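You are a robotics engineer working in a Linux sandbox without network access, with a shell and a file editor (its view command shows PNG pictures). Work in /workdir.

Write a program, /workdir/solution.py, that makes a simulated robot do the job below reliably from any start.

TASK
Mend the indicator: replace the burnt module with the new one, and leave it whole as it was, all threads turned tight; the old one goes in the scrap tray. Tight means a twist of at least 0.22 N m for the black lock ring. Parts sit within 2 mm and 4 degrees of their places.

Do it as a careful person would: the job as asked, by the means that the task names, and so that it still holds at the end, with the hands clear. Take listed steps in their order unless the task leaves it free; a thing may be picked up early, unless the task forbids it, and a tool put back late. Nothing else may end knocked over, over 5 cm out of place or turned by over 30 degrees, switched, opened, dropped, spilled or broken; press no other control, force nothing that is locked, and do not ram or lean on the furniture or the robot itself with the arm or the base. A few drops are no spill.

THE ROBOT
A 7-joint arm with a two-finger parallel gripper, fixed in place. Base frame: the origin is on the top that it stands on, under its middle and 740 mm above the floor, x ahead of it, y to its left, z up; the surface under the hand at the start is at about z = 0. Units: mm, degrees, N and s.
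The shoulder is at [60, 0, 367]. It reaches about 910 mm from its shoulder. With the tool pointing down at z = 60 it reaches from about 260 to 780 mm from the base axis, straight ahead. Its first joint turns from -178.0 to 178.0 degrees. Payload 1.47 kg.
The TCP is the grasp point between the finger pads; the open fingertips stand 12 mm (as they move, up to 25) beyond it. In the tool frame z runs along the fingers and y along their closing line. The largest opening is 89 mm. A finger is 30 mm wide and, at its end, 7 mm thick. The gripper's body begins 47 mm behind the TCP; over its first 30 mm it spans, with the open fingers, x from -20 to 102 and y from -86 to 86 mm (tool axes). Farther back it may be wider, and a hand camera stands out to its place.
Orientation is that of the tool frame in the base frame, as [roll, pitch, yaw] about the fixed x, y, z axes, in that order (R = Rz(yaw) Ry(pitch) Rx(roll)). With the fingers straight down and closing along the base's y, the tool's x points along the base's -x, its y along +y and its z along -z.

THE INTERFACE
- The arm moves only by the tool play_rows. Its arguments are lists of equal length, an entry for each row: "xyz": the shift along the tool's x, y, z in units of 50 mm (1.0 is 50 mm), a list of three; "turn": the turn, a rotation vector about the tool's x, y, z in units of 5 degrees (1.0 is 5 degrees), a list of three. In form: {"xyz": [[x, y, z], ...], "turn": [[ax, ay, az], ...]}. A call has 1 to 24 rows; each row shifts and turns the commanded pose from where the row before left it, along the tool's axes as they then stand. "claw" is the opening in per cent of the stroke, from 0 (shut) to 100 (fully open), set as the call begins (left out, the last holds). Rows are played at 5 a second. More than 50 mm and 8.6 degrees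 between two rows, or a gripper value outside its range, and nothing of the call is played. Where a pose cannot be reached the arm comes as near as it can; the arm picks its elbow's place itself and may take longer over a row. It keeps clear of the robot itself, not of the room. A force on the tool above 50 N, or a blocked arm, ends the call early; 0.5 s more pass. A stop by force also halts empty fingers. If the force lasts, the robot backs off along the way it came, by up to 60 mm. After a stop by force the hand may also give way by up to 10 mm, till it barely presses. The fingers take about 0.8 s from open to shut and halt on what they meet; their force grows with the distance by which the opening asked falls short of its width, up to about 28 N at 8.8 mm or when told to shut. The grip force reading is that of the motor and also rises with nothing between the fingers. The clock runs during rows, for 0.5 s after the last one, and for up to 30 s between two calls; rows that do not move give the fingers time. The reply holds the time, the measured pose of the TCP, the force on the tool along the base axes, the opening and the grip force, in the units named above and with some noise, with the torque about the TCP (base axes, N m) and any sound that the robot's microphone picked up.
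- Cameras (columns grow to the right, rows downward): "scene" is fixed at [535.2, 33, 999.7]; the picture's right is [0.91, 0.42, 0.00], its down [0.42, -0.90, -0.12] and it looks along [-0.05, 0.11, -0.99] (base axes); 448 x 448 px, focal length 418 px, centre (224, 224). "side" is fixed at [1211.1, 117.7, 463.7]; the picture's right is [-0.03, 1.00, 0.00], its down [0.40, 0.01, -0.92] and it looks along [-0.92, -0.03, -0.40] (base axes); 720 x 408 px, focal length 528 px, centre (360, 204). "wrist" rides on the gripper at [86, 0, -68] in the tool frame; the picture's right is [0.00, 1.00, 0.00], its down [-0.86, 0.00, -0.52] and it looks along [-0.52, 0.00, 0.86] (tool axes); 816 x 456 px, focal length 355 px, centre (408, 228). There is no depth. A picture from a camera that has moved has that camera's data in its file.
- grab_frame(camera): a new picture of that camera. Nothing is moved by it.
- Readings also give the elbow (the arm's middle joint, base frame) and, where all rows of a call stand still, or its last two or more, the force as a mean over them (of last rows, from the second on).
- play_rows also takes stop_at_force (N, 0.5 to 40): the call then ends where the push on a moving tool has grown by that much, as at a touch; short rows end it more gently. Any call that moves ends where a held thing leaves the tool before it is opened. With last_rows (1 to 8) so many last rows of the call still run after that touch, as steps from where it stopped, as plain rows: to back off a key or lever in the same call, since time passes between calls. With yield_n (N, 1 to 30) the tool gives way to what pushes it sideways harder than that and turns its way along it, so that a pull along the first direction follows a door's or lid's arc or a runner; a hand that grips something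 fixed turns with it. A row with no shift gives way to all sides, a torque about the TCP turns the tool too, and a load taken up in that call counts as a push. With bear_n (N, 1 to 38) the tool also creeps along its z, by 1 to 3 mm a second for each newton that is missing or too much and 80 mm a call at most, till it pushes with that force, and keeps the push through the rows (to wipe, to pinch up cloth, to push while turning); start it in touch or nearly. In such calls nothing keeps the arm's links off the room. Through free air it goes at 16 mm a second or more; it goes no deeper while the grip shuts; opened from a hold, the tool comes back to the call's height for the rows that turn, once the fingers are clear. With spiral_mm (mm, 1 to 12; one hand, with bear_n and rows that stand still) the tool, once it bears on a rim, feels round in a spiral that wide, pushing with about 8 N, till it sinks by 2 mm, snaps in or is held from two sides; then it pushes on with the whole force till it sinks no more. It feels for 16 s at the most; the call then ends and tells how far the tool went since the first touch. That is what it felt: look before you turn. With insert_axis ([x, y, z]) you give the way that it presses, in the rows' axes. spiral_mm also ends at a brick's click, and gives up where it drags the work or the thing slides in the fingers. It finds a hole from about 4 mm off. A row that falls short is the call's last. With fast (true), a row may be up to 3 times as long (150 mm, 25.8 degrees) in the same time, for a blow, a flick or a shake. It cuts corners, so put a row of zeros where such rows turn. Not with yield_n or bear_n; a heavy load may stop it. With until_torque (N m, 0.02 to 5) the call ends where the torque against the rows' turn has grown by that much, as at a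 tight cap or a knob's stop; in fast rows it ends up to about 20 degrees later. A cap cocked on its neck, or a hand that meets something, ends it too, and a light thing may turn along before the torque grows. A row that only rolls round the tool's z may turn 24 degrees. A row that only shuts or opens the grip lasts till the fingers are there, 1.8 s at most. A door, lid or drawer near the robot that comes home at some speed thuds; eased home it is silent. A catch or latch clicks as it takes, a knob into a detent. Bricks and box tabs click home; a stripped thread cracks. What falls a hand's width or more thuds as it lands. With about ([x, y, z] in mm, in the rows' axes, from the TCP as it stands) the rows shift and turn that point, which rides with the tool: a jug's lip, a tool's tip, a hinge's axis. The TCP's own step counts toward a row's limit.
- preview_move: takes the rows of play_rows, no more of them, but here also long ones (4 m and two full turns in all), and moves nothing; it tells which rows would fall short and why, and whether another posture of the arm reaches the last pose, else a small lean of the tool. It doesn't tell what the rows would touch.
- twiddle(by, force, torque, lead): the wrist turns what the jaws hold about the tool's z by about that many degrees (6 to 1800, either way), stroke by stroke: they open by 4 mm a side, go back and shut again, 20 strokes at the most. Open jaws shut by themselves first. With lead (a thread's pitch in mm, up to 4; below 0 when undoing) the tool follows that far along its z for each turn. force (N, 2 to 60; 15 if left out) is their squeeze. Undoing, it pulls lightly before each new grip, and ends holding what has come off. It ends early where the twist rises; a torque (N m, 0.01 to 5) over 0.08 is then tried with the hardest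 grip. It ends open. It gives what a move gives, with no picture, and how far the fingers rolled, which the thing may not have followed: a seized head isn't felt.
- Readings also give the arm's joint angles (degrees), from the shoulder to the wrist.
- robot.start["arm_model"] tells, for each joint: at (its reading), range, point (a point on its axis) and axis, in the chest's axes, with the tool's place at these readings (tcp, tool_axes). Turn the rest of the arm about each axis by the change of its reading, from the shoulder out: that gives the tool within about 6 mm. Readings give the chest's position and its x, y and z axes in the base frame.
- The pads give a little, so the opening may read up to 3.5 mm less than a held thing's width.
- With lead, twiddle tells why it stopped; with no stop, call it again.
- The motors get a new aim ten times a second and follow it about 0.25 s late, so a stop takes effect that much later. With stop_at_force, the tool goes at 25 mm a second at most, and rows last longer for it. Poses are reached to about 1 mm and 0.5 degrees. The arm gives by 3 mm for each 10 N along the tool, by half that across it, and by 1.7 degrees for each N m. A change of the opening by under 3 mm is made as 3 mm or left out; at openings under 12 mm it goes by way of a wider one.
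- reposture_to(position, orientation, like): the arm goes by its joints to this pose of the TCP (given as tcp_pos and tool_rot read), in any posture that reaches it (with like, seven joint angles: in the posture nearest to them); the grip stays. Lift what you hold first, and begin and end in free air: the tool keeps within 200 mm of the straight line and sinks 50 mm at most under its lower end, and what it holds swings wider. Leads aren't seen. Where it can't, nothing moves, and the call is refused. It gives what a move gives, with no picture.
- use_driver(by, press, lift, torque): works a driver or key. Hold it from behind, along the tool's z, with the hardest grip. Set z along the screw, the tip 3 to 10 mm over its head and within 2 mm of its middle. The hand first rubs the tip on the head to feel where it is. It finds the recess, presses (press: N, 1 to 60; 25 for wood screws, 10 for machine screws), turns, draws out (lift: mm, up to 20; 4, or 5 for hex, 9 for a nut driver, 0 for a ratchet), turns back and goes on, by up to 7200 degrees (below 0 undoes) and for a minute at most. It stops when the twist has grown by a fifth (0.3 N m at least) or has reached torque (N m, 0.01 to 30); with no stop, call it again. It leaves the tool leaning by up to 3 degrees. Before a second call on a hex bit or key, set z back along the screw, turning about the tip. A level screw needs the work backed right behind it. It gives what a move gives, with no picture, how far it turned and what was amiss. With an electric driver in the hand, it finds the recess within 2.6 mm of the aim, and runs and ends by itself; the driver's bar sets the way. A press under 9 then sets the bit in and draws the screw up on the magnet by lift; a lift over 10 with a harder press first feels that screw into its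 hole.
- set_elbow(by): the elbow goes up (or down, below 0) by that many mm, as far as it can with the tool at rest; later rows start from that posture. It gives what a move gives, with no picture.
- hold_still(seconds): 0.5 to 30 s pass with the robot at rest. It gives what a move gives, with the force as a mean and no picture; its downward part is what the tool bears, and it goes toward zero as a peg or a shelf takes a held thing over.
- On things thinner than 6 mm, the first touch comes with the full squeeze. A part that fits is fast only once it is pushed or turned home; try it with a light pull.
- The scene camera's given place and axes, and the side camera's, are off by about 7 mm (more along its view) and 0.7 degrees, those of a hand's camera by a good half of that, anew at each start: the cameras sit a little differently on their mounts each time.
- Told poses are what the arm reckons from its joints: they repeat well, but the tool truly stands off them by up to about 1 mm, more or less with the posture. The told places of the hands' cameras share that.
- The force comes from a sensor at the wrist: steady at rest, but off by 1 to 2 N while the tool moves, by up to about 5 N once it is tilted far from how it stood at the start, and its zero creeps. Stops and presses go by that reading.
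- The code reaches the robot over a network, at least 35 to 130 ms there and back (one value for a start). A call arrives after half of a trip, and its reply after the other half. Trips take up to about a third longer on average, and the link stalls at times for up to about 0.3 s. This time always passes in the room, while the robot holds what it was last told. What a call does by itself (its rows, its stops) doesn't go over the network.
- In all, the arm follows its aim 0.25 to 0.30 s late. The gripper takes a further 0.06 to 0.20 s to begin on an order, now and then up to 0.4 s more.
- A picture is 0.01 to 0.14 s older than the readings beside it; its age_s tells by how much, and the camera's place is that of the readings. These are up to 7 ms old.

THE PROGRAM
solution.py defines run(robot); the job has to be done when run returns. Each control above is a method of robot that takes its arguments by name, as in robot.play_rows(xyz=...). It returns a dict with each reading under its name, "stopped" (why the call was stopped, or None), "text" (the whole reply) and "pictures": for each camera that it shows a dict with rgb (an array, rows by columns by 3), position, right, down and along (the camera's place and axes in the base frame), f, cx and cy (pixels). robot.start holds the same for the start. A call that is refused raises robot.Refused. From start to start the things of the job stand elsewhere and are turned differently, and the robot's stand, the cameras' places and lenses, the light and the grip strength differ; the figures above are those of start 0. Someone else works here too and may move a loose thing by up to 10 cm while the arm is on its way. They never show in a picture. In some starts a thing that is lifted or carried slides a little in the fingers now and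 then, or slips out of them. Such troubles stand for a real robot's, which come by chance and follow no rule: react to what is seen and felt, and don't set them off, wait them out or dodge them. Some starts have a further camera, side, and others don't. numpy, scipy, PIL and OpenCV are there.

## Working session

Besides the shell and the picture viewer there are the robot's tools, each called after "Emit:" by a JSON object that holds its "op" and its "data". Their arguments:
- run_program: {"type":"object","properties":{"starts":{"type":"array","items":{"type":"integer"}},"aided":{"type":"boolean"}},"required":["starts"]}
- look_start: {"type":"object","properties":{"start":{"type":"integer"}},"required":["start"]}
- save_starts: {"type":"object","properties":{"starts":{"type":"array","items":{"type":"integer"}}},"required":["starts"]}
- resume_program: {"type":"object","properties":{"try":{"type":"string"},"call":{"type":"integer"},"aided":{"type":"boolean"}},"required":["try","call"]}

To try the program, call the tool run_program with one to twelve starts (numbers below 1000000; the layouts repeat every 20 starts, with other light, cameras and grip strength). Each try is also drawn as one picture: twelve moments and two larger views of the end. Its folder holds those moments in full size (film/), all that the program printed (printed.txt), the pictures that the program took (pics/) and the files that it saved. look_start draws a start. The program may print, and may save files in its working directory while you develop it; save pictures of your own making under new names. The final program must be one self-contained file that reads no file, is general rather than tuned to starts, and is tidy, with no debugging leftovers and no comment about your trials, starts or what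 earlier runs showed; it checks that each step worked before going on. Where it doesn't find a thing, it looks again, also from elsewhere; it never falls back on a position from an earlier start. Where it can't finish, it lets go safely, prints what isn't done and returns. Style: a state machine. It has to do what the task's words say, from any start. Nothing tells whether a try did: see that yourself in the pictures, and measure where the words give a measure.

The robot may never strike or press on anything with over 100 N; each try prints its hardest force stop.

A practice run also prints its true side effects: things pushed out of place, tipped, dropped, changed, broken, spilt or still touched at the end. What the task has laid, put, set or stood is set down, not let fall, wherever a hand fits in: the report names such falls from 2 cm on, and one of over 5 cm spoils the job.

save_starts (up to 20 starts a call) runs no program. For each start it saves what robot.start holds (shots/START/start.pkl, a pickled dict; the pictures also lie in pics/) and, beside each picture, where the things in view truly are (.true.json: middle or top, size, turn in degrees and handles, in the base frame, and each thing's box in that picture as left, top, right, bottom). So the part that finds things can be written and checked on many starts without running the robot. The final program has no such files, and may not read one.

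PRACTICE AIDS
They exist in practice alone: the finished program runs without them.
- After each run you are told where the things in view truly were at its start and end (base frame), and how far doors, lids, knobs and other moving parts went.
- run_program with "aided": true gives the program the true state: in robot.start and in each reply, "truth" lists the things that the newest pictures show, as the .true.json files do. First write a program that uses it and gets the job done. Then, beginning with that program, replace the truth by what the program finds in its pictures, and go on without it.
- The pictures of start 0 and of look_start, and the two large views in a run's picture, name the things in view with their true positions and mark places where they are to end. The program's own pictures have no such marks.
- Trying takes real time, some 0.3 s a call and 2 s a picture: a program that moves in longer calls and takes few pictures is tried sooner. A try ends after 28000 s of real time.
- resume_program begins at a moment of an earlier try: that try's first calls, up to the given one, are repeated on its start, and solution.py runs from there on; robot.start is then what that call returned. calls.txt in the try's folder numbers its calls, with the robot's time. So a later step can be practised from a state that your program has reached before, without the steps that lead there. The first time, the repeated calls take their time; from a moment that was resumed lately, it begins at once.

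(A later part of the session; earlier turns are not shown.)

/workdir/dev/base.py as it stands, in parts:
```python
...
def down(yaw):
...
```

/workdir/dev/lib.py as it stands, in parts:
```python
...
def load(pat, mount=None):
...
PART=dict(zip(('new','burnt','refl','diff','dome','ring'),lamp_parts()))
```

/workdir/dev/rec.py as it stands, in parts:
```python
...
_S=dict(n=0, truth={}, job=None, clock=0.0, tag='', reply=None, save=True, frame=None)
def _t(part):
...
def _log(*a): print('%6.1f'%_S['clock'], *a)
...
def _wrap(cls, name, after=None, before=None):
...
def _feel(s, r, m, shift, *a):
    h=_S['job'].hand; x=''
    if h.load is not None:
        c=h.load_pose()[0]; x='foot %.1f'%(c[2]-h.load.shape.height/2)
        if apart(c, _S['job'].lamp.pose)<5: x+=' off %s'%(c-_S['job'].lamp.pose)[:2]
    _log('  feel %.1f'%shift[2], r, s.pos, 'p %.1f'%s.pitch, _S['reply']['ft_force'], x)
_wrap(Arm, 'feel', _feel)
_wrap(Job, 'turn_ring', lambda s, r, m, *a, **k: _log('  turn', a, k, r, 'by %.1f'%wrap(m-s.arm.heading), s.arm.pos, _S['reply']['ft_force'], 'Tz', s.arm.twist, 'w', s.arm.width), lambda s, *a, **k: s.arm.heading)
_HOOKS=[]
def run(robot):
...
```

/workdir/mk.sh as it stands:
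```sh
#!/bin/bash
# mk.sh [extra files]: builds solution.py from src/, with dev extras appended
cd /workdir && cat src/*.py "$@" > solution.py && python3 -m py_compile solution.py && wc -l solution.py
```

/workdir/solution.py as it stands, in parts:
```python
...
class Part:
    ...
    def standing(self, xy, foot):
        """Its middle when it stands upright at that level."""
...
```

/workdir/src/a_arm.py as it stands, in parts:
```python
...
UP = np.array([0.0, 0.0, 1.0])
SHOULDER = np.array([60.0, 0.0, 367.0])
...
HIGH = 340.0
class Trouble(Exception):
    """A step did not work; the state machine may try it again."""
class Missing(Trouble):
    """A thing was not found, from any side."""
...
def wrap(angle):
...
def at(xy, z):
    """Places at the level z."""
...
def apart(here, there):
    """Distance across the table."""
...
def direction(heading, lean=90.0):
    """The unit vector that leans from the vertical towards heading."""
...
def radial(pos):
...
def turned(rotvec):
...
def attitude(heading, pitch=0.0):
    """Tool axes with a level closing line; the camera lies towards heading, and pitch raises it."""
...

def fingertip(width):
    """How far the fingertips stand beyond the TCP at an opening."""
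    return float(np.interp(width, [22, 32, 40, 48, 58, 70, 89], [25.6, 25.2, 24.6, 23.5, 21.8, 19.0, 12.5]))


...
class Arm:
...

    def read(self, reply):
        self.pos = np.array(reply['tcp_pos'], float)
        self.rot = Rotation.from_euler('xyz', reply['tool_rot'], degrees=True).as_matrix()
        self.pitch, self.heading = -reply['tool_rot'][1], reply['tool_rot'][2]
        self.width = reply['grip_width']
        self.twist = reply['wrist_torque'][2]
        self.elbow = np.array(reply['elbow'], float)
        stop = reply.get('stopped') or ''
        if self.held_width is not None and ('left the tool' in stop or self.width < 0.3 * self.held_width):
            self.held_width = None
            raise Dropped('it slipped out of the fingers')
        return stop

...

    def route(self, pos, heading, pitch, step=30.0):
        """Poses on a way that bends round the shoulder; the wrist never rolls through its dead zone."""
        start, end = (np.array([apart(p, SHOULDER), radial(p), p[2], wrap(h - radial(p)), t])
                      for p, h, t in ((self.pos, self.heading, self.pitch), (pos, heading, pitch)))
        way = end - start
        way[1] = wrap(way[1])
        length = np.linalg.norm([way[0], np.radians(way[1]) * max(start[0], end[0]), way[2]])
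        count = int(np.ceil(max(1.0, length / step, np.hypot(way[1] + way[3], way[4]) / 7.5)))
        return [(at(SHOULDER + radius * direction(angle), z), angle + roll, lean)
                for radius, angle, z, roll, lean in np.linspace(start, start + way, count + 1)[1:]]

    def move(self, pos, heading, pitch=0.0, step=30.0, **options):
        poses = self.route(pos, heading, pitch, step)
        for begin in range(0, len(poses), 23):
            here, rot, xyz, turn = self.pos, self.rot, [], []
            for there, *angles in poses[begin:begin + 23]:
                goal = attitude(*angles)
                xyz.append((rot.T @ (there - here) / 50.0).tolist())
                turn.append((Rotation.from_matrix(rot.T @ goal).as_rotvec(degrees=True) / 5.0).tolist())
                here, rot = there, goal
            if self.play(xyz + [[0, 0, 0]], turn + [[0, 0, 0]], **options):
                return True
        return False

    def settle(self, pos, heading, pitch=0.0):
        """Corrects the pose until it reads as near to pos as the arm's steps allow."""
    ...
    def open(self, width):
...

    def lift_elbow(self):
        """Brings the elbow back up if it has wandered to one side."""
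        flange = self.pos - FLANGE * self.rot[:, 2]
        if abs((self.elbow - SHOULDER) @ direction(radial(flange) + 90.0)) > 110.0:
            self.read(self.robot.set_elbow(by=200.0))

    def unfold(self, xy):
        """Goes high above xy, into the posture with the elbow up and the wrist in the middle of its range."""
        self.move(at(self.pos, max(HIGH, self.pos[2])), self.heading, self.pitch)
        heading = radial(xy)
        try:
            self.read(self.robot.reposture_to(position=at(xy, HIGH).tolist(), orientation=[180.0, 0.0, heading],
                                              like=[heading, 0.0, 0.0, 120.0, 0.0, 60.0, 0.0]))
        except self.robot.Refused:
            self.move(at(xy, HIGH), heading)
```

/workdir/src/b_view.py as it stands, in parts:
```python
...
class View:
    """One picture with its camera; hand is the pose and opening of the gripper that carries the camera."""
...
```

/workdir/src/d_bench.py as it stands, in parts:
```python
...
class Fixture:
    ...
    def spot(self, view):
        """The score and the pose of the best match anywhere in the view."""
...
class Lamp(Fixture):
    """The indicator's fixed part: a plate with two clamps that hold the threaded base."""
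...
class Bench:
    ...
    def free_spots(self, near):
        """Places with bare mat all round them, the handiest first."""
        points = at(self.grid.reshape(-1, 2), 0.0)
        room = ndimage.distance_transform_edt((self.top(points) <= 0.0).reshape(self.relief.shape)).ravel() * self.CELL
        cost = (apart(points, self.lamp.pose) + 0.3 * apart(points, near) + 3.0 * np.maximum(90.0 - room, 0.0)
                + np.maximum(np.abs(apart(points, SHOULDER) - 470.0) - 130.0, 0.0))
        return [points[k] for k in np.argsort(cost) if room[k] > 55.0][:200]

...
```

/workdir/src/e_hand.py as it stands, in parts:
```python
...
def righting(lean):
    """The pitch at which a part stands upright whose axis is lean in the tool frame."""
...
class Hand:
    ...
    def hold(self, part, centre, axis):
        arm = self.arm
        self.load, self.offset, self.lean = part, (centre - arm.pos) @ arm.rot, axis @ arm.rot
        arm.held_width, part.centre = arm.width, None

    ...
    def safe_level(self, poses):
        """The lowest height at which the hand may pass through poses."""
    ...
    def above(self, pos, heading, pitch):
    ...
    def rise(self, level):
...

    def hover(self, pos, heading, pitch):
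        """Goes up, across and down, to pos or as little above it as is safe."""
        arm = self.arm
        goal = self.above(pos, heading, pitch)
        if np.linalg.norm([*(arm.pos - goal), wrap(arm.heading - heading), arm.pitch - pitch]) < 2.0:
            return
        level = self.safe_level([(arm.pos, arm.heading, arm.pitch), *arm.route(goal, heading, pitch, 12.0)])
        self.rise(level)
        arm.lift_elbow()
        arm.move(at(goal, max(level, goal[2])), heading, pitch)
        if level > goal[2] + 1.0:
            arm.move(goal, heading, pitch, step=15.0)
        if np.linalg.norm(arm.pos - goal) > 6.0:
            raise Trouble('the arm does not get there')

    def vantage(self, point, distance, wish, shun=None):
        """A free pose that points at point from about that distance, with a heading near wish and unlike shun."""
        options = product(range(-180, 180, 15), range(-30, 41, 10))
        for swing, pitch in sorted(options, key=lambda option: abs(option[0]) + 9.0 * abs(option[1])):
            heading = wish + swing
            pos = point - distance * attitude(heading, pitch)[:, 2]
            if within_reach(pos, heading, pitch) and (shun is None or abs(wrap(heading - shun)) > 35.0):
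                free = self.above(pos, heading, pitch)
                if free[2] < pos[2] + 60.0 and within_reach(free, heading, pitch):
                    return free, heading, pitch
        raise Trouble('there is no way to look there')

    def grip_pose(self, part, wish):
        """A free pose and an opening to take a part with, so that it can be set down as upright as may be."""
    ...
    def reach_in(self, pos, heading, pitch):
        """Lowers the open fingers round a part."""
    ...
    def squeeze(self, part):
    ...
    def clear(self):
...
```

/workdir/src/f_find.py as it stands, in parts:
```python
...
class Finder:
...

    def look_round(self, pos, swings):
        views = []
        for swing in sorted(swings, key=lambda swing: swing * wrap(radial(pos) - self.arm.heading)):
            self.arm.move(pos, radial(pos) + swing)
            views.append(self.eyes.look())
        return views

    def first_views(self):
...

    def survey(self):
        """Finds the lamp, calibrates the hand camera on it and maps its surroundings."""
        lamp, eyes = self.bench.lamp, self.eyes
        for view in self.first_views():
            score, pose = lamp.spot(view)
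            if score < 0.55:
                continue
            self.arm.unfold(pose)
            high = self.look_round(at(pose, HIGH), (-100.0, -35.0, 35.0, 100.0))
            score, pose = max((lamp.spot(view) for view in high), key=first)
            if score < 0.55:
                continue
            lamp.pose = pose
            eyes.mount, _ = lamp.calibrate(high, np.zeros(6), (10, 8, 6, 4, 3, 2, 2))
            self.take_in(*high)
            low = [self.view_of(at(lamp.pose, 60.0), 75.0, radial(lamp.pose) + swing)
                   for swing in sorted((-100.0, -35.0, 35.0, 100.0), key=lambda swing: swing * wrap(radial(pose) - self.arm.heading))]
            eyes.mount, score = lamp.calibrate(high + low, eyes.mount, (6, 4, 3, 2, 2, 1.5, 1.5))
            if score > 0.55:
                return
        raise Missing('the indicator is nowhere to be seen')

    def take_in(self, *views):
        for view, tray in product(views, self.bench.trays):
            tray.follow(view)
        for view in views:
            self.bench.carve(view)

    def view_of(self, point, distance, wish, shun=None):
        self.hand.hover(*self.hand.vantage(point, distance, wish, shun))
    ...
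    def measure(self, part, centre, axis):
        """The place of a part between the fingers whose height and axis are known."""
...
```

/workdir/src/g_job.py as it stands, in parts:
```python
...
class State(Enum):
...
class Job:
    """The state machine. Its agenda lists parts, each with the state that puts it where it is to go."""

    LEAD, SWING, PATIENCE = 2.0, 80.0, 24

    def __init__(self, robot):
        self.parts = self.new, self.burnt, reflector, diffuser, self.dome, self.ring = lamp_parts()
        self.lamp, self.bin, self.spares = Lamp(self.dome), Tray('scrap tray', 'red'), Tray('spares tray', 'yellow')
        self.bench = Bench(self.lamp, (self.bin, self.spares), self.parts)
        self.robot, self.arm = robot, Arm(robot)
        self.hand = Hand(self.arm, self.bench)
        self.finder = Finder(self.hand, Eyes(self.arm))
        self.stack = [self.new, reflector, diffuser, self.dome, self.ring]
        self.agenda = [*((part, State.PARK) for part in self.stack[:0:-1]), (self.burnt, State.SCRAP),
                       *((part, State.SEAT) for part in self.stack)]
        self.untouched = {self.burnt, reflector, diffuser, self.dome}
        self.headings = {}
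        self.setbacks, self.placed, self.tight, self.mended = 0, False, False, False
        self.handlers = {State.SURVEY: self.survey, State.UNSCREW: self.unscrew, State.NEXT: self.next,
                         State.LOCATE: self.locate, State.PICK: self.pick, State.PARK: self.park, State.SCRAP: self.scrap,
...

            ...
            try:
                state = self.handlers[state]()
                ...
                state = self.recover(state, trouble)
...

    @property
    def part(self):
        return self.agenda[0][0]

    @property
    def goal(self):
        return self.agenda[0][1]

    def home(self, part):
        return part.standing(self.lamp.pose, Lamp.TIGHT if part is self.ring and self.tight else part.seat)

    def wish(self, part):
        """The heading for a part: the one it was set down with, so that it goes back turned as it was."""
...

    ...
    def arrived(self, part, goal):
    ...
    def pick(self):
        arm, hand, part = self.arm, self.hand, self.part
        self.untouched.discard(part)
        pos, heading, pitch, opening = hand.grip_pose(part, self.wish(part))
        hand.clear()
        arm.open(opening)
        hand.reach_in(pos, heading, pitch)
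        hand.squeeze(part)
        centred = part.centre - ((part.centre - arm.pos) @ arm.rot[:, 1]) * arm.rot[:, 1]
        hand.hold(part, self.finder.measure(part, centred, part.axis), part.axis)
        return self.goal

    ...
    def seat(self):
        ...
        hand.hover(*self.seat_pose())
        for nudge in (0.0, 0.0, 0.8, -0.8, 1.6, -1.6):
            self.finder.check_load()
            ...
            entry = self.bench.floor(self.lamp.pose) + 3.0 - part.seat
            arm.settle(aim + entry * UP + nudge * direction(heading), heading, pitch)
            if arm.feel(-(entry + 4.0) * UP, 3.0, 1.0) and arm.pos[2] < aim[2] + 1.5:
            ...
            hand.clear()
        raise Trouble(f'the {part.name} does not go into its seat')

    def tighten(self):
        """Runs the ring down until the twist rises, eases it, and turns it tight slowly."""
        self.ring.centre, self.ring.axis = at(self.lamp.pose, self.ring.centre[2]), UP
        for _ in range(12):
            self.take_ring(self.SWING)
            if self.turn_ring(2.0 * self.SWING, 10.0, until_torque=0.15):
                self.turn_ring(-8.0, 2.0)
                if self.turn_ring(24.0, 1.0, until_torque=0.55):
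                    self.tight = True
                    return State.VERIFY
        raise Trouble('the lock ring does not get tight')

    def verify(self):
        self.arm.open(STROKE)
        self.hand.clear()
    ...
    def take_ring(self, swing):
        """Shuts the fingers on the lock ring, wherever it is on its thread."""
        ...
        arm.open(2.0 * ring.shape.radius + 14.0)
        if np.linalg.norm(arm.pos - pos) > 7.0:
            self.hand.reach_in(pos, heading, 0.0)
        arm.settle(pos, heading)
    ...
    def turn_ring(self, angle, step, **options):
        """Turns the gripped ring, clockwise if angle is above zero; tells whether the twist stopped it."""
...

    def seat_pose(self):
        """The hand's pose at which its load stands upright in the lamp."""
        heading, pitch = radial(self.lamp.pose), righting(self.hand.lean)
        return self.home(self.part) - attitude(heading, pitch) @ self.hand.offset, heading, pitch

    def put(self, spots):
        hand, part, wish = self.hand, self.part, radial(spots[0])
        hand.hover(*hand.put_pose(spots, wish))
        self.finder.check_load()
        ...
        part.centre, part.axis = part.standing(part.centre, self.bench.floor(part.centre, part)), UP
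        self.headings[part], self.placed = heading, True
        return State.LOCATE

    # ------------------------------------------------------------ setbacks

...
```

```bash
cd /workdir && cp -r src old/src2 && python3 - <<'E'
import re
def sub(path, old, new):
    s=open(path).read(); assert s.count(old)==1,(path,old,s.count(old)); open(path,'w').write(s.replace(old,new))
A='src/a_arm.py'
sub(A,'''def fingertip(width):''','''def route(start, end, step):
    """Poses on a way that bends round the shoulder; the wrist never rolls through its dead zone."""
    start, end = (np.array([apart(pos, SHOULDER), radial(pos), pos[2], wrap(heading - radial(pos)), pitch])
                  for pos, heading, pitch in (start, end))
    way = end - start
    way[1] = wrap(way[1])
    length = np.linalg.norm([way[0], np.radians(way[1]) * max(start[0], end[0]), way[2]])
    count = int(np.ceil(max(1.0, length / step, np.hypot(way[1] + way[3], way[4]) / 7.5)))
    return [(at(SHOULDER + radius * direction(angle), z), angle + roll, pitch)
            for radius, angle, z, roll, pitch in np.linspace(start, start + way, count + 1)[1:]]


def fingertip(width):''')
s=open(A).read()
i=s.index('    def route(self'); j=s.index('    def move(self')
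s=s[:i]+s[j:]
i=s.index('    def lift_elbow(self'); j=s.index('    def unfold(self')
s=s[:i]+s[j:]
open(A,'w').write(s)
sub(A,"poses = self.route(pos, heading, pitch, step)","poses = route(self.pose, (pos, heading, pitch), step)")
sub(A,"        self.elbow = np.array(reply['elbow'], float)\n","        self.joints = reply['joint angles']\n")
sub(A,'''    def read(self, reply):''','''    @property
    def pose(self):
        return self.pos, self.heading, self.pitch

    @property
    def twisted(self):
        """Whether the elbow or the wrist has wandered to one side, where the arm is less exact and may get stuck."""
        return max(abs(self.joints[2]), abs(self.joints[4])) > 30.0

    def read(self, reply):''')
H='src/e_hand.py'
s=open(H).read()
i=s.index('    def hover(self'); j=s.index('    def vantage(self')
s=s[:i]+'''    def way_level(self, start, end):
        return self.safe_level([start, *route(start, end, 12.0)])

    def travel(self, pos, heading, pitch):
        """Goes up as far as the way needs, across and down."""
        arm = self.arm
        level = self.way_level(arm.pose, (pos, heading, pitch))
        self.rise(level)
        arm.move(at(pos, max(level, pos[2])), heading, pitch)
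        if level > pos[2] + 1.0:
            arm.move(pos, heading, pitch, step=15.0)

    def hover(self, pos, heading, pitch):
        """Goes to pos, or as little above it as is safe; by way of the lamp to unfold the arm or to spare it a climb."""
        arm, lamp = self.arm, self.bench.lamp.pose
        pos = self.above(pos, heading, pitch)
        if np.linalg.norm([*(arm.pos - pos), wrap(arm.heading - heading), arm.pitch - pitch]) < 2.0:
            return
        goal, hub = (pos, heading, pitch), (self.above(at(lamp, 0.0), radial(lamp), 0.0), radial(lamp), 0.0)
        climb = self.way_level(arm.pose, goal) - max(self.way_level(arm.pose, hub), self.way_level(hub, goal))
        if arm.twisted or climb > 60.0:
            self.travel(*hub)
        if arm.twisted:
            arm.unfold(lamp)
        self.travel(*goal)
        if np.linalg.norm(arm.pos - pos) > 6.0:
            raise Trouble('the arm does not get there')

'''+s[j:]
open(H,'w').write(s)
sub(H,'''        arm = self.arm
        self.rise(self.safe_level([(arm.pos, arm.heading, arm.pitch)]))''','''        self.rise(self.safe_level([self.arm.pose]))''')
B='src/d_bench.py'
sub(B,"+ np.maximum(np.abs(apart(points, SHOULDER) - 470.0) - 130.0, 0.0))","+ 3.0 * np.maximum(np.abs(apart(points, SHOULDER) - 500.0) - 100.0, 0.0))")
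F='src/f_find.py'
s=open(F).read()
i=s.index('    def survey(self'); j=s.index('    def take_in(self')
s=s[:i]+'''    def survey(self):
        """Finds the lamp, calibrates the hand camera on it and maps its surroundings."""
        for view in self.first_views():
            score, pose = self.bench.lamp.spot(view)
            if score > 0.4 and self.calibrate(pose):
                return
            self.bench.lamp.pose = None
        raise Missing('the indicator is nowhere to be seen')

    def calibrate(self, rough):
        """Looks at the lamp from all round, from high up and from close by; tells whether all views agree."""
        lamp, eyes, swings = self.bench.lamp, self.eyes, (-100.0, -35.0, 35.0, 100.0)
        eyes.mount = np.zeros(6)
        self.arm.unfold(rough)
        high = self.look_round(at(rough, HIGH), swings)
        score, lamp.pose = max((lamp.spot(view) for view in high), key=first)
        if score < 0.4:
            return False
        mount, _ = lamp.calibrate([view.coarse for view in high], eyes.mount, (12, 10, 8, 6, 4, 3))
        mount, score = lamp.calibrate(high, mount, (4, 3, 2, 2))
        if score < 0.55:
            return False
        eyes.mount = mount
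        self.take_in(*high)
        low = [self.view_of(at(lamp.pose, 60.0), 75.0, heading) for heading in self.sweep(lamp.pose, swings)]
        eyes.mount, score = lamp.calibrate(high + low, mount, (6, 4, 3, 2, 2, 1.5, 1.5))
        return score > 0.55

'''+s[j:]
open(F,'w').write(s)
sub(F,'''    def look_round(self, pos, swings):
        views = []
        for swing in sorted(swings, key=lambda swing: swing * wrap(radial(pos) - self.arm.heading)):
            self.arm.move(pos, radial(pos) + swing)
''','''    def sweep(self, pos, swings):
        """Headings that swing so far from the radial one, in the order that is nearest to hand."""
        return [radial(pos) + swing for swing in sorted(swings, reverse=wrap(self.arm.heading - radial(pos)) > 0.0)]

    def look_round(self, pos, swings):
        views = []
        for heading in self.sweep(pos, swings):
            self.arm.move(pos, heading)
''')
J='src/g_job.py'
sub(J,'''        hand.reach_in(pos, heading, pitch)
        hand.squeeze(part)
''','''        hand.reach_in(pos, heading, pitch)
        if part is self.burnt and self.socket is None:
            self.socket = self.finder.measure(part, part.centre, part.axis)
        hand.squeeze(part)
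''')
sub(J,"        self.headings = {}\n","        self.headings, self.socket = {}, None\n")
sub(J,'''        return part.standing(self.lamp.pose, Lamp.TIGHT if part is self.ring and self.tight else part.seat)
''','''        """Where a part belongs. The new module goes where the burnt one was seen from the same pose of the hand."""
        middle = self.socket if part is self.new else self.lamp.pose
        return part.standing(middle, Lamp.TIGHT if part is self.ring and self.tight else part.seat)
''')
sub(J,"for nudge in (0.0, 0.0, 0.8, -0.8, 1.6, -1.6):","for nudge in self.NUDGES:")
sub(J,"arm.settle(aim + entry * UP + nudge * direction(heading), heading, pitch)","arm.settle(aim + turned(heading * UP) @ (*nudge, entry), heading, pitch)")
sub(J,"    LEAD, SWING, PATIENCE = 2.0, 80.0, 24\n","""    LEAD, SWING, PATIENCE = 2.0, 80.0, 24
    NUDGES = ((0.0, 0.0), (0.0, 0.0), (0.6, 0.0), (-0.6, 0.0), (0.0, 0.7), (0.0, -0.7), (1.3, 0.0), (-1.3, 0.0))
""")
s=open(J).read()
i=s.index('    def tighten(self'); j=s.index('    def verify(self')
s=s[:i]+'''    def tighten(self):
        """Runs the ring down until the twist rises, then turns it tight. Pads that slip are asked for a little less."""
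        self.ring.centre, self.ring.axis = at(self.lamp.pose, self.ring.centre[2]), UP
        twist = 0.44
        for _ in range(14):
            self.take_ring(self.SWING)
            if self.turn_ring(2.0 * self.SWING, 10.0, until_torque=0.15):
                self.tight = self.turn_tight(twist)
                if self.tight:
                    return State.VERIFY
                twist = max(0.3, twist - 0.04)
        raise Trouble('the lock ring does not get tight')

'''+s[j:]
open(J,'w').write(s)
sub(J,'''    def seat_pose(self):''','''    def turn_tight(self, twist):
        """Turns the ring on in small steps; tells whether the mean of the last readings has reached twist."""
        readings = [0.0] * 3
        while len(readings) < 22:
            self.turn_ring(1.5, 1.5)
            readings.append(self.arm.twist)
            if np.mean(readings[-4:]) > twist:
                return True
        return False

    def seat_pose(self):''')
sub(J,"        if np.linalg.norm(arm.pos - pos) > 7.0:\n","        if arm.twisted or np.linalg.norm(arm.pos - pos) > 7.0:\n")
sub(J,"self.headings[part], self.placed = heading, True\n        return State.LOCATE\n\n    # ---","self.headings[part], self.placed = heading, self.arrived(part, self.goal)\n        return State.LOCATE\n\n    # ---")
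R='dev/rec.py'
s=open(R).read()
s=re.sub(r"_wrap\(Arm, 'lift_elbow'.*\n", "_wrap(Arm, 'unfold', lambda s, r, m, *a: _log('  unfold', m, '->', np.round(s.joints)), lambda s, *a: np.round(s.joints))\n", s)
s=s.replace("_wrap(Job, 'turn_ring', lambda s, r, m, *a, **k: _log(","_wrap(Job, 'turn_ring', lambda s, r, m, *a, **k: a[0]!=1.5 and _log(")
s=s.replace("_HOOKS=[]","""_TW=[]
_wrap(Job, 'turn_ring', lambda s, r, m, *a, **k: a[0]==1.5 and _TW.append(s.arm.twist))
def _yaw(s):
    s.robot.grab_frame(camera='wrist'); return _t(s.ring)
_wrap(Job, 'turn_tight', lambda s, r, m, *a: (_log('  tight', a, r, _TW, 'from', m, 'to', _yaw(s)), _TW.clear()), lambda s, *a: _yaw(s))
_HOOKS=[]""")
s=s.replace("x+=' off %s'%(c-_S['job'].lamp.pose)[:2]","x+=' off %s'%((c-_S['job'].home(h.load))@turned(s.heading*UP))[:2]")
open(R,'w').write(s)
E
./mk.sh dev/rec.py; python3 -m pyflakes solution.py 2>/dev/null | head
```

```text
1481 solution.py
```

```bash
cd /workdir && python3 - <<'E'
def sub(path, old, new):
    s=open(path).read(); assert s.count(old)==1,(path,old,s.count(old)); open(path,'w').write(s.replace(old,new))
J='src/g_job.py'
sub(J,'''        """Where a part belongs. The new module goes where the burnt one was seen from the same pose of the hand."""
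        middle = self.socket if part is self.new else self.lamp.pose
        return part.standing(middle, Lamp.TIGHT if part is self.ring and self.tight else part.seat)
''','''        return part.standing(self.lamp.pose, Lamp.TIGHT if part is self.ring and self.tight else part.seat)
''')
sub(J,"self.headings[part], self.placed = heading, self.arrived(part, self.goal)","self.headings[part], self.placed = heading, True")
sub(J,"        self.headings, self.socket = {}, None\n","        self.headings, self.sockets = {}, {}\n")
sub(J,'''        self.untouched.discard(part)
        pos, heading, pitch, opening = hand.grip_pose(part, self.wish(part))
''','''        fresh = part in self.untouched
        self.untouched.discard(part)
        pos, heading, pitch, opening = hand.grip_pose(part, self.wish(part))
''')
sub(J,'''        if part is self.burnt and self.socket is None:
            self.socket = self.finder.measure(part, part.centre, part.axis)
''','''        if fresh and part is self.burnt:
            self.sockets[self.new] = self.finder.measure(part, part.centre, part.axis)
''')
sub(J,'''        """The hand's pose at which its load stands upright in the lamp."""
        heading, pitch = radial(self.lamp.pose), righting(self.hand.lean)
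        return self.home(self.part) - attitude(heading, pitch) @ self.hand.offset, heading, pitch
''','''        """The hand's pose at which its load stands upright in the lamp.

        The new module's socket is narrow: it is taken to be where the burnt one showed between the fingers."""
        heading, pitch = radial(self.lamp.pose), righting(self.hand.lean)
        home = self.home(self.part)
        return self.sockets.get(self.part, home) - attitude(heading, pitch) @ self.hand.offset, heading, pitch
''')
sub(J,'''        raise Trouble(f'the {part.name} does not go into its seat')''','''        self.sockets.pop(part, None)
        raise Trouble(f'the {part.name} does not go into its seat')''')
R='dev/rec.py'
sub(R,"_S['job'].home(h.load)","_S['job'].sockets.get(h.load, _S['job'].home(h.load))")
E
./mk.sh dev/rec.py; cat > /tmp/t.py <<'E'
exec(open('/workdir/dev/lib.py').read())
import glob
for f in sorted(glob.glob('/workdir/runs/020_start*/shot_0[1-9]*_pick_*.pkl'))[::5]+sorted(glob.glob('/workdir/runs/020_start*/shot_001*.pkl')):
    v=load(f)[0]; print(f[14:], '%.2f'%Lamp(PART['dome']).spot(v)[0], Lamp(PART['dome']).spot(v)[1])
for s in range(20):
    d=pickle.load(open(f'/workdir/shots/{s}/start.pkl','rb'))
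    print(s, [(c,'%.2f'%r[0], r[1]) for c in ('wrist','scene') for r in [Lamp(PART['dome']).spot(View(d['pictures'][c]))]])
E
python3 /tmp/t.py
```

```text
1484 solution.py
020_start21/shot_013_pick_dome.pkl 0.92 [ 399.65 -369.76    0.54]
020_start21/shot_040_pick_reflector.pkl 0.00 None
020_start25/shot_017_pick_diffuser.pkl 0.00 None
020_start25/shot_044_pick_reflector.pkl 0.00 None
020_start37/shot_017_pick_diffuser.pkl 0.00 None
020_start37/shot_048_pick_diffuser.pkl 0.00 None
020_start39/shot_021_pick_reflector.pkl 0.24 [ 393.53 -169.6     1.1 ]
020_start21/shot_001_survey_lockring.pkl 0.00 None
020_start25/shot_001_survey_lockring.pkl 0.85 [554.29  72.99  -0.06]
020_start37/shot_001_survey_lockring.pkl 0.84 [392.93  14.06  -0.97]
020_start39/shot_001_survey_lockring.pkl 0.44 [350.68 -82.23  -0.26]
0 [('wrist', '0.83', array([454.35,  65.76,   0.08])), ('scene', '0.43', array([443.76,  72.29,  -0.51]))]
1 [('wrist', '0.79', array([ 396.99, -372.36,   -0.2 ])), ('scene', '0.84', array([ 398.1 , -373.9 ,   -0.28]))]
2 [('wrist', '0.84', array([446.1 , -30.08,  -0.16])), ('scene', '0.31', array([449.83, -28.22,  34.13]))]
3 [('wrist', '0.86', array([553.28,  67.8 ,   0.8 ])), ('scene', '0.83', array([552.83,  62.75,   0.1 ]))]
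4 [('wrist', '0.82', array([502.55,  11.56,   0.05])), ('scene', '0.46', array([498.17,  24.99,  -0.44]))]
5 [('wrist', '0.74', array([548.46,  74.19,   0.28])), ('scene', '0.80', array([550.53,  85.04,  -0.16]))]
6 [('wrist', '0.88', array([551.89, 121.77,  -0.12])), ('scene', '0.83', array([560.91, 126.89,  -0.03]))]
7 [('wrist', '0.85', array([494.28, 125.66,  -0.04])), ('scene', '0.87', array([499.15, 126.05,  -0.05]))]
8 [('wrist', '0.91', array([449.22,  72.  ,  -0.04])), ('scene', '0.71', array([437.33,  68.01,  -0.72]))]
9 [('wrist', '0.87', array([284.83, 451.87,  89.79])), ('scene', '0.87', array([297.36, 446.56,  89.91]))]
10 [('wrist', '0.92', array([493.17,  21.44,  -0.4 ])), ('scene', '0.87', array([509.25,  12.82,   0.15]))]
11 [('wrist', '0.90', array([452.21, -28.78,  -0.04])), ('scene', '0.81', array([452.78, -32.44,   0.25]))]
12 [('wrist', '0.82', array([ 513.67, -115.91,  134.66])), ('scene', '0.79', array([ 519.61, -120.43,  135.11]))]
13 [('wrist', '0.87', array([ 500.11, -224.81,    0.05])), ('scene', '0.83', array([ 515.39, -224.3 ,    0.28]))]
14 [('wrist', '0.85', array([454.99, -81.34,  -0.28])), ('scene', '0.80', array([426.21, -83.29,   0.04]))]
15 [('wrist', '0.84', array([447.17, 282.59,   0.  ])), ('scene', '0.92', array([466.45, 268.06,   0.44]))]
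16 [('wrist', '0.82', array([548.  ,  19.23,  -0.47])), ('scene', '0.80', array([559.36,   7.41,  -0.33]))]
17 [('wrist', '0.89', array([394.67,  23.68,  -0.18])), ('scene', '0.84', array([382.29,  17.75,   0.06]))]
18 [('wrist', '0.84', array([499.27,  72.14,   1.01])), ('scene', '0.70', array([488.96,  69.91,   0.16]))]
19 [('wrist', '0.79', array([352.04, -71.65,  -0.91])), ('scene', '0.82', array([349.59, -87.28,   0.59]))]
```

Emit:
{"op": "run_program", "data": {"starts": [59,20,22,43,26,27,28,29,31,32,33,36], "aided": true}}

```text
start 59: the program ran to its end; ended at 447 s after 273 calls; force stops 0; side effects: none; picture: runs/021_start59/film.png
truly, at the start (base frame, mm): new module middle [503.0, -206.0, 11.0], turned -172.0 degrees; amber dome middle [350.0, -80.0, 65.0], turned 180.0 degrees; black lock ring middle [350.0, -80.0, 43.0], turned 180.0 degrees; scrap top [130.0, -170.0, 4.0], turned 180.0 degrees
truly, at the end (base frame, mm): new module middle [503.0, -206.0, 11.0], turned -172.0 degrees; reflector cup middle [431.0, 160.0, 12.0], turned -162.0 degrees; white diffuser middle [371.0, -209.0, 8.0], turned -171.0 degrees; amber dome middle [461.0, 49.0, 21.0], turned -158.0 degrees; black lock ring middle [500.0, -60.0, 8.0], turned -12.0 degrees; burnt module middle [128.0, -192.0, 11.0], turned 127.0 degrees; scrap top [130.0, -170.0, 4.0], turned 180.0 degrees; spares tray middle [503.0, -206.0, 10.0], turned -172.0 degrees; scrap tray middle [130.0, -170.0, 10.0], turned 180.0 degrees; leaflet middle [238.0, -423.0, 133.0], turned -177.0 degrees
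 348.7   study reflector like 0.84/0.84 n2 raw [430.69 160.02  11.71] tilt 1.5 -> [430.8  160.07  12.  ] #24 T ([431.0, 160.0, 12.0], 'tilt', 0, 'yaw', -162.0)
 348.7 PICK burntmodule q [ 26.  19.  -2. 142.   2.  19.  18.]
 356.1   feel -16.2 False [349.9 -80.2  77.3] p -0.1 [0.5, 0.2, 0.0] 
 359.4   measure burnt module [348.98 -79.71  50.7 ] d [-0.71  0.32  0.  ] tcp [349.9 -79.7  75.5] h -15.8 p 0.1 w 36.0 #25 T ([350.0, -80.0, 51.0], 'tilt', 0, 'yaw', 180.0)
 362.0   measure burnt module [348.89 -80.7   50.7 ] d [-0.58  0.1   0.  ] tcp [350.  -80.9  75.3] h -15.8 p 0.1 w 21.6 #26 T ([350.0, -81.0, 51.0], 'tilt', 0, 'yaw', 180.0)
 362.0 SCRAP burntmodule q [  0.   9. -13. 162.  12.   9.  -8.]
 372.0   tray scrap tray [ 127.6  -172.49    0.49] T [130.0, -170.0, 10.0]
 391.4   load [ 128.09 -190.8    61.9 ] moved [ 0.  0. -0.] lean 0.1>0.1 w 21.6 #28 T ([128.0, -192.0, 62.0], 'tilt', 0, 'yaw', 127.0)
 394.8   feel -44.2 False [ 128.5 -192.6   42.1] p 0.1 [0.6, 0.4, -0.1] foot 10.8
 397.2   feel -14.0 True [ 128.1 -192.8   35.2] p 0.1 [0.2, 0.6, 0.2] foot 3.9
 399.7 LOCATE burntmodule q [ -6. -46. -96. 173. -90.  46.  53.]
 415.6   unfold [ 111.  -17. -138.  158.  -53.   14.   38.] -> [-15. -35.  -0. 146.  -0.  69.  -0.]
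locate: the arm does not get there
 423.4 LOCATE burntmodule q [-85. -37.  24. 181.  24.  36.  53.]
locate: the arm does not get there
 425.1 LOCATE burntmodule q [-85. -37.  24. 181.  24.  36.  53.]
locate: the arm does not get there
 426.9 LOCATE burntmodule q [-85. -37.  24. 181.  24.  36.  53.]
locate: the arm does not get there
 428.7 LOCATE burntmodule q [-85. -37.  24. 181.  24.  36.  53.]
locate: the arm does not get there
 430.5 LOCATE burntmodule q [-85. -37.  24. 181.  24.  36.  53.]
locate: the arm does not get there
 432.3 LOCATE burntmodule q [-85. -37.  24. 181.  24.  36.  53.]
locate: the arm does not get there
 434.1 LOCATE burntmodule q [-85. -37.  24. 181.  24.  36.  53.]
locate: the arm does not get there
 436.0 LOCATE burntmodule q [-85. -37.  24. 181.  24.  36.  53.]
locate: the arm does not get there
 437.8 LOCATE burntmodule q [-85. -37.  24. 181.  24.  36.  53.]
locate: the arm does not get there
 439.6 LEAVE burntmodule q [-85. -37.  24. 181.  24.  36.  53.]
not done: scrap the burnt module
not done: seat the new module
not done: seat the reflector
not done: seat the diffuser
not done: seat the dome
not done: seat the lock ring
not done: the lock ring is not seen to be home and tight
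 447.0 end; setbacks 10 cpu 9

start 20: the program ran to its end; ended at 912 s after 590 calls; force stops 0; side effects: none; picture: runs/021_start20/film.png
truly, at the start (base frame, mm): new module middle [682.0, 67.0, 11.0], turned -154.0 degrees; amber dome middle [450.0, 70.0, 65.0], turned 180.0 degrees; black lock ring middle [450.0, 70.0, 43.0], turned 180.0 degrees; scrap top [230.0, -20.0, 4.0], turned 180.0 degrees; leaflet middle [405.0, -258.0, 133.0], turned 172.0 degrees; scrap tray middle [230.0, -20.0, 10.0], turned 180.0 degrees; spares tray middle [682.0, 67.0, 10.0], turned -154.0 degrees
truly, at the end (base frame, mm): new module middle [451.0, 70.0, 51.0], turned -150.0 degrees; amber dome middle [450.0, 70.0, 65.0], turned 91.0 degrees; black lock ring middle [450.0, 70.0, 43.0], turned 151.0 degrees; burnt module middle [256.0, -20.0, 11.0], turned 163.0 degrees; scrap top [230.0, -20.0, 4.0], turned 180.0 degrees; spares tray middle [682.0, 67.0, 10.0], turned -154.0 degrees; scrap tray middle [230.0, -20.0, 10.0], turned 180.0 degrees; leaflet middle [405.0, -258.0, 133.0], turned 172.0 degrees
 133.  -6.  14.   4.]
 719.4   load [451.17  70.38 107.1 ] moved [0. 0. 0.] lean -0.1>-0.1 w 57.1 #78 T ([451.0, 70.0, 107.0], 'tilt', 1, 'yaw', -24.0)
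 736.3   feel -53.8 True [450.3  69.8  64. ] p -0.1 [0.3, -0.6, -0.7] foot 40.1 off [-0.51  0.15]
 738.8 LOCATE lockring q [ 11.  17.  -1. 144.   1.  19.  -1.]
 748.2   study lock ring like 0.72/0.72 n2 raw [450.13  69.81  47.59] tilt 2.4 -> [450.13  69.81  47.59] #80 T ([450.0, 70.0, 48.0], 'tilt', 0, 'yaw', -24.0)
 748.2 TIGHTEN  q [ 14.  11.  -4. 144.   1.  25.  -0.]
 756.4   feel -52.5 False [450.6  68.9  64.5] p 0.1 [1.1, -0.2, -0.5] 
 766.2   turn (160.0, 10.0) {'until_torque': 0.15} False by 160.3 [450.5  70.1  63.5] [-0.8, -0.7, 2.2] Tz 0.05 w 58.0
 778.5   feel -21.3 False [450.8  69.9  64.2] p -0.0 [0.7, -0.1, -0.3] 
 786.2   turn (160.0, 10.0) {'until_torque': 0.15} False by 160.3 [450.4  69.8  61. ] [0.0, -0.6, -0.1] Tz 0.02 w 57.7
 801.7   feel -54.2 False [451.7  69.4  62.8] p 0.5 [0.7, -0.2, -0.4] 
 808.3   turn (160.0, 10.0) {'until_torque': 0.15} False by 160.2 [450.3  70.3  60.9] [-1.3, 1.7, 2.8] Tz 0.05 w 57.7
 818.8   unfold [ 48.  22. -33. 142.  33.  22. -24.] -> [ 10. -14.   0. 130.   0.  65.  -0.]
 823.7   feel -21.7 False [451.   69.6  61.8] p -0.0 [1.1, 0.1, 0.0] 
 837.9   turn (160.0, 10.0) {'until_torque': 0.15} False by 160.4 [450.6  69.1  60. ] [-2.5, -2.5, 3.0] Tz 0.05 w 57.1
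 850.5   feel -21.6 False [450.8  70.   61.4] p -0.1 [1.3, -0.2, -0.4] 
 857.1   turn (160.0, 10.0) {'until_torque': 0.15} False by 160.2 [450.1  70.   59.2] [-0.1, -0.7, 1.8] Tz 0.01 w 57.1
 867.7   feel -20.9 False [450.5  69.8  60.6] p -0.2 [1.1, -0.5, 0.1] 
 876.5   turn (160.0, 10.0) {'until_torque': 0.15} True by 98.8 [450.7  70.   58.8] [2.4, 1.0, -0.3] Tz -0.03 w 56.8
 883.8   tight (0.44,) True [-0.01, 0.02, 0.28, 0.33, 0.14, 0.34, 0.71, 0.84] from ([450.0, 70.0, 43.0], 'tilt', 0, 'yaw', 161.0) to ([450.0, 70.0, 43.0], 'tilt', 0, 'yaw', 151.0)
 883.8 VERIFY  q [ 44.  27. -28. 141.  40.  19.   0.]
 892.7   unfold [ 40.  23. -24. 142.  30.  19. -22.] -> [ 10. -14.  -0. 130.  -0.  65.   0.]
 900.9   study lock ring like 0.71/0.71 n2 raw [450.45  69.66  42.14] tilt 2.5 -> [450.45  69.66  42.14] #82 T ([450.0, 70.0, 43.0], 'tilt', 0, 'yaw', 151.0)
 909.4   study dome like 0.94/0.94 n2 raw [450.19  69.46  65.47] tilt 0.3 -> [450.19  69.46  65.47] #84 T ([450.0, 70.0, 65.0], 'tilt', 0, 'yaw', 91.0)
 909.4 LEAVE  q [  0.   8.  10. 144.  -4.  28.   3.]
the indicator is mended
 912.3 end; setbacks 3 cpu 31

start 22: the program ran to its end; ended at 774 s after 509 calls; force stops 0; side effects: none; picture: runs/021_start22/film.png
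truly, at the start (base frame, mm): new module middle [678.0, -21.0, 11.0], turned -158.0 degrees; amber dome middle [450.0, -30.0, 65.0], turned 180.0 degrees; black lock ring middle [450.0, -30.0, 43.0], turned 180.0 degrees; scrap top [230.0, -120.0, 4.0], turned 180.0 degrees; leaflet middle [327.0, -358.0, 133.0], turned -175.0 degrees; scrap tray middle [230.0, -120.0, 10.0], turned 180.0 degrees; spares tray middle [678.0, -21.0, 10.0], turned -158.0 degrees
truly, at the end (base frame, mm): new module middle [450.0, -31.0, 51.0], turned -160.0 degrees; amber dome middle [450.0, -30.0, 65.0], turned -180.0 degrees; black lock ring middle [450.0, -30.0, 43.0], turned 161.0 degrees; burnt module middle [229.0, -119.0, 11.0], turned 150.0 degrees; scrap top [230.0, -120.0, 4.0], turned 180.0 degrees; spares tray middle [678.0, -21.0, 10.0], turned -158.0 degrees; scrap tray middle [230.0, -120.0, 10.0], turned 180.0 degrees; leaflet middle [327.0, -358.0, 133.0], turned -175.0 degrees
22.1 p -0.2 w 56.7 #58 T ([453.0, 99.0, 8.0], 'tilt', 0, 'yaw', -33.0)
 581.6 SEAT lockring q [ 18.  30.  -2. 140.   6.  11.  31.]
 587.1   load [450.17 -30.42 106.7 ] moved [-0.  0. -0.] lean -0.2>-0.2 w 56.7 #59 T ([451.0, -30.0, 107.0], 'tilt', 0, 'yaw', -16.0)
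 600.8   feel -53.9 True [450.4 -30.6  64.6] p -0.0 [-0.1, 0.0, 0.8] foot 40.1 off [-0.73 -0.43]
 603.5 LOCATE lockring q [  4.  17.  -7. 145.   7.  19.  -5.]
 612.9   study lock ring like 0.81/0.81 n2 raw [450.36 -30.45  48.1 ] tilt 0.3 -> [450.36 -30.45  48.1 ] #61 T ([450.0, -30.0, 48.0], 'tilt', 0, 'yaw', -16.0)
 612.9 TIGHTEN  q [  7.  11. -11. 145.   5.  24.  -4.]
 619.5   feel -21.3 False [451.4 -29.7  66. ] p -0.1 [0.1, 0.5, 0.6] 
 633.5   turn (160.0, 10.0) {'until_torque': 0.15} False by 160.6 [450.3 -30.5  63.3] [-3.1, 0.3, 4.2] Tz 0.04 w 58.0
 644.5   feel -21.2 False [449.8 -30.5  65.6] p -0.2 [0.8, -0.2, 0.4] 
 654.7   turn (160.0, 10.0) {'until_torque': 0.15} False by 160.0 [450.4 -30.7  62.6] [-2.0, -0.8, 5.0] Tz 0.04 w 58.0
 665.5   feel -21.4 False [451.4 -30.4  63.6] p 0.1 [0.1, -0.2, 0.5] 
 674.3   turn (160.0, 10.0) {'until_torque': 0.15} False by 160.3 [450.2 -30.1  61.7] [-2.0, 1.7, 3.0] Tz 0.05 w 57.7
 685.2   feel -22.6 False [449.7 -29.8  62. ] p -0.1 [0.1, 0.0, 0.1] 
 698.3   turn (160.0, 10.0) {'until_torque': 0.15} False by 160.1 [450.2 -29.8  60.7] [-3.0, 1.4, 2.7] Tz 0.03 w 57.2
 709.0   feel -21.5 False [451.1 -30.3  61.8] p -0.0 [0.7, 0.1, 0.3] 
 723.1   turn (160.0, 10.0) {'until_torque': 0.15} False by 159.8 [450.3 -29.8  59.6] [-2.1, 2.0, 3.9] Tz 0.04 w 57.2
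 733.2   unfold [ 31.  21. -30. 144.  29.  21. -21.] -> [ -5. -15.   0. 131.   0.  65.   0.]
 738.2   feel -20.4 False [450.9 -30.3  61. ] p 0.1 [0.4, 0.2, 0.3] 
 744.3   turn (160.0, 10.0) {'until_torque': 0.15} True by 99.5 [451.3 -30.7  59.3] [0.9, 1.0, 1.6] Tz -0.2 w 56.7
 749.5   tight (0.44,) True [0.17, 0.28, 0.15, 0.5, 0.62, 0.67] from ([450.0, -30.0, 43.0], 'tilt', 0, 'yaw', 167.0) to ([450.0, -30.0, 43.0], 'tilt', 0, 'yaw', 161.0)
 749.5 VERIFY  q [ 20.  24. -19. 143.  28.  15.   6.]
 760.7   study lock ring like 0.76/0.76 n2 raw [450.42 -30.64  42.8 ] tilt 1.5 -> [450.42 -30.64  42.8 ] #63 T ([450.0, -30.0, 43.0], 'tilt', 0, 'yaw', 161.0)
 770.7   study dome like 0.95/0.95 n2 raw [450.71 -30.46  65.43] tilt 0.6 -> [450.71 -30.46  65.43] #65 T ([450.0, -30.0, 65.0], 'tilt', 0, 'yaw', -180.0)
 770.7 LEAVE  q [ 17.   8. -21. 145.   7.  28.  -5.]
the indicator is mended
 773.6 end; setbacks 0 cpu 16

start 43: the program ran to its end; ended at 735 s after 477 calls; force stops 0; side effects: none; picture: runs/021_start43/film.png
truly, at the start (base frame, mm): new module middle [732.0, 13.0, 11.0], turned -179.0 degrees; amber dome middle [550.0, 70.0, 65.0], turned 180.0 degrees; black lock ring middle [550.0, 70.0, 43.0], turned 180.0 degrees; scrap top [330.0, -20.0, 4.0], turned 180.0 degrees; scrap tray middle [330.0, -20.0, 10.0], turned 180.0 degrees
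truly, at the end (base frame, mm): new module middle [551.0, 70.0, 51.0], turned -171.0 degrees; amber dome middle [550.0, 70.0, 65.0], turned 179.0 degrees; black lock ring middle [550.0, 70.0, 43.0], turned 153.0 degrees; burnt module middle [329.0, -21.0, 11.0], turned 167.0 degrees; scrap top [330.0, -20.0, 4.0], turned 180.0 degrees; spares tray middle [732.0, 13.0, 10.0], turned -179.0 degrees; scrap tray middle [330.0, -20.0, 10.0], turned 180.0 degrees; leaflet middle [441.0, -255.0, 133.0], turned -175.0 degrees
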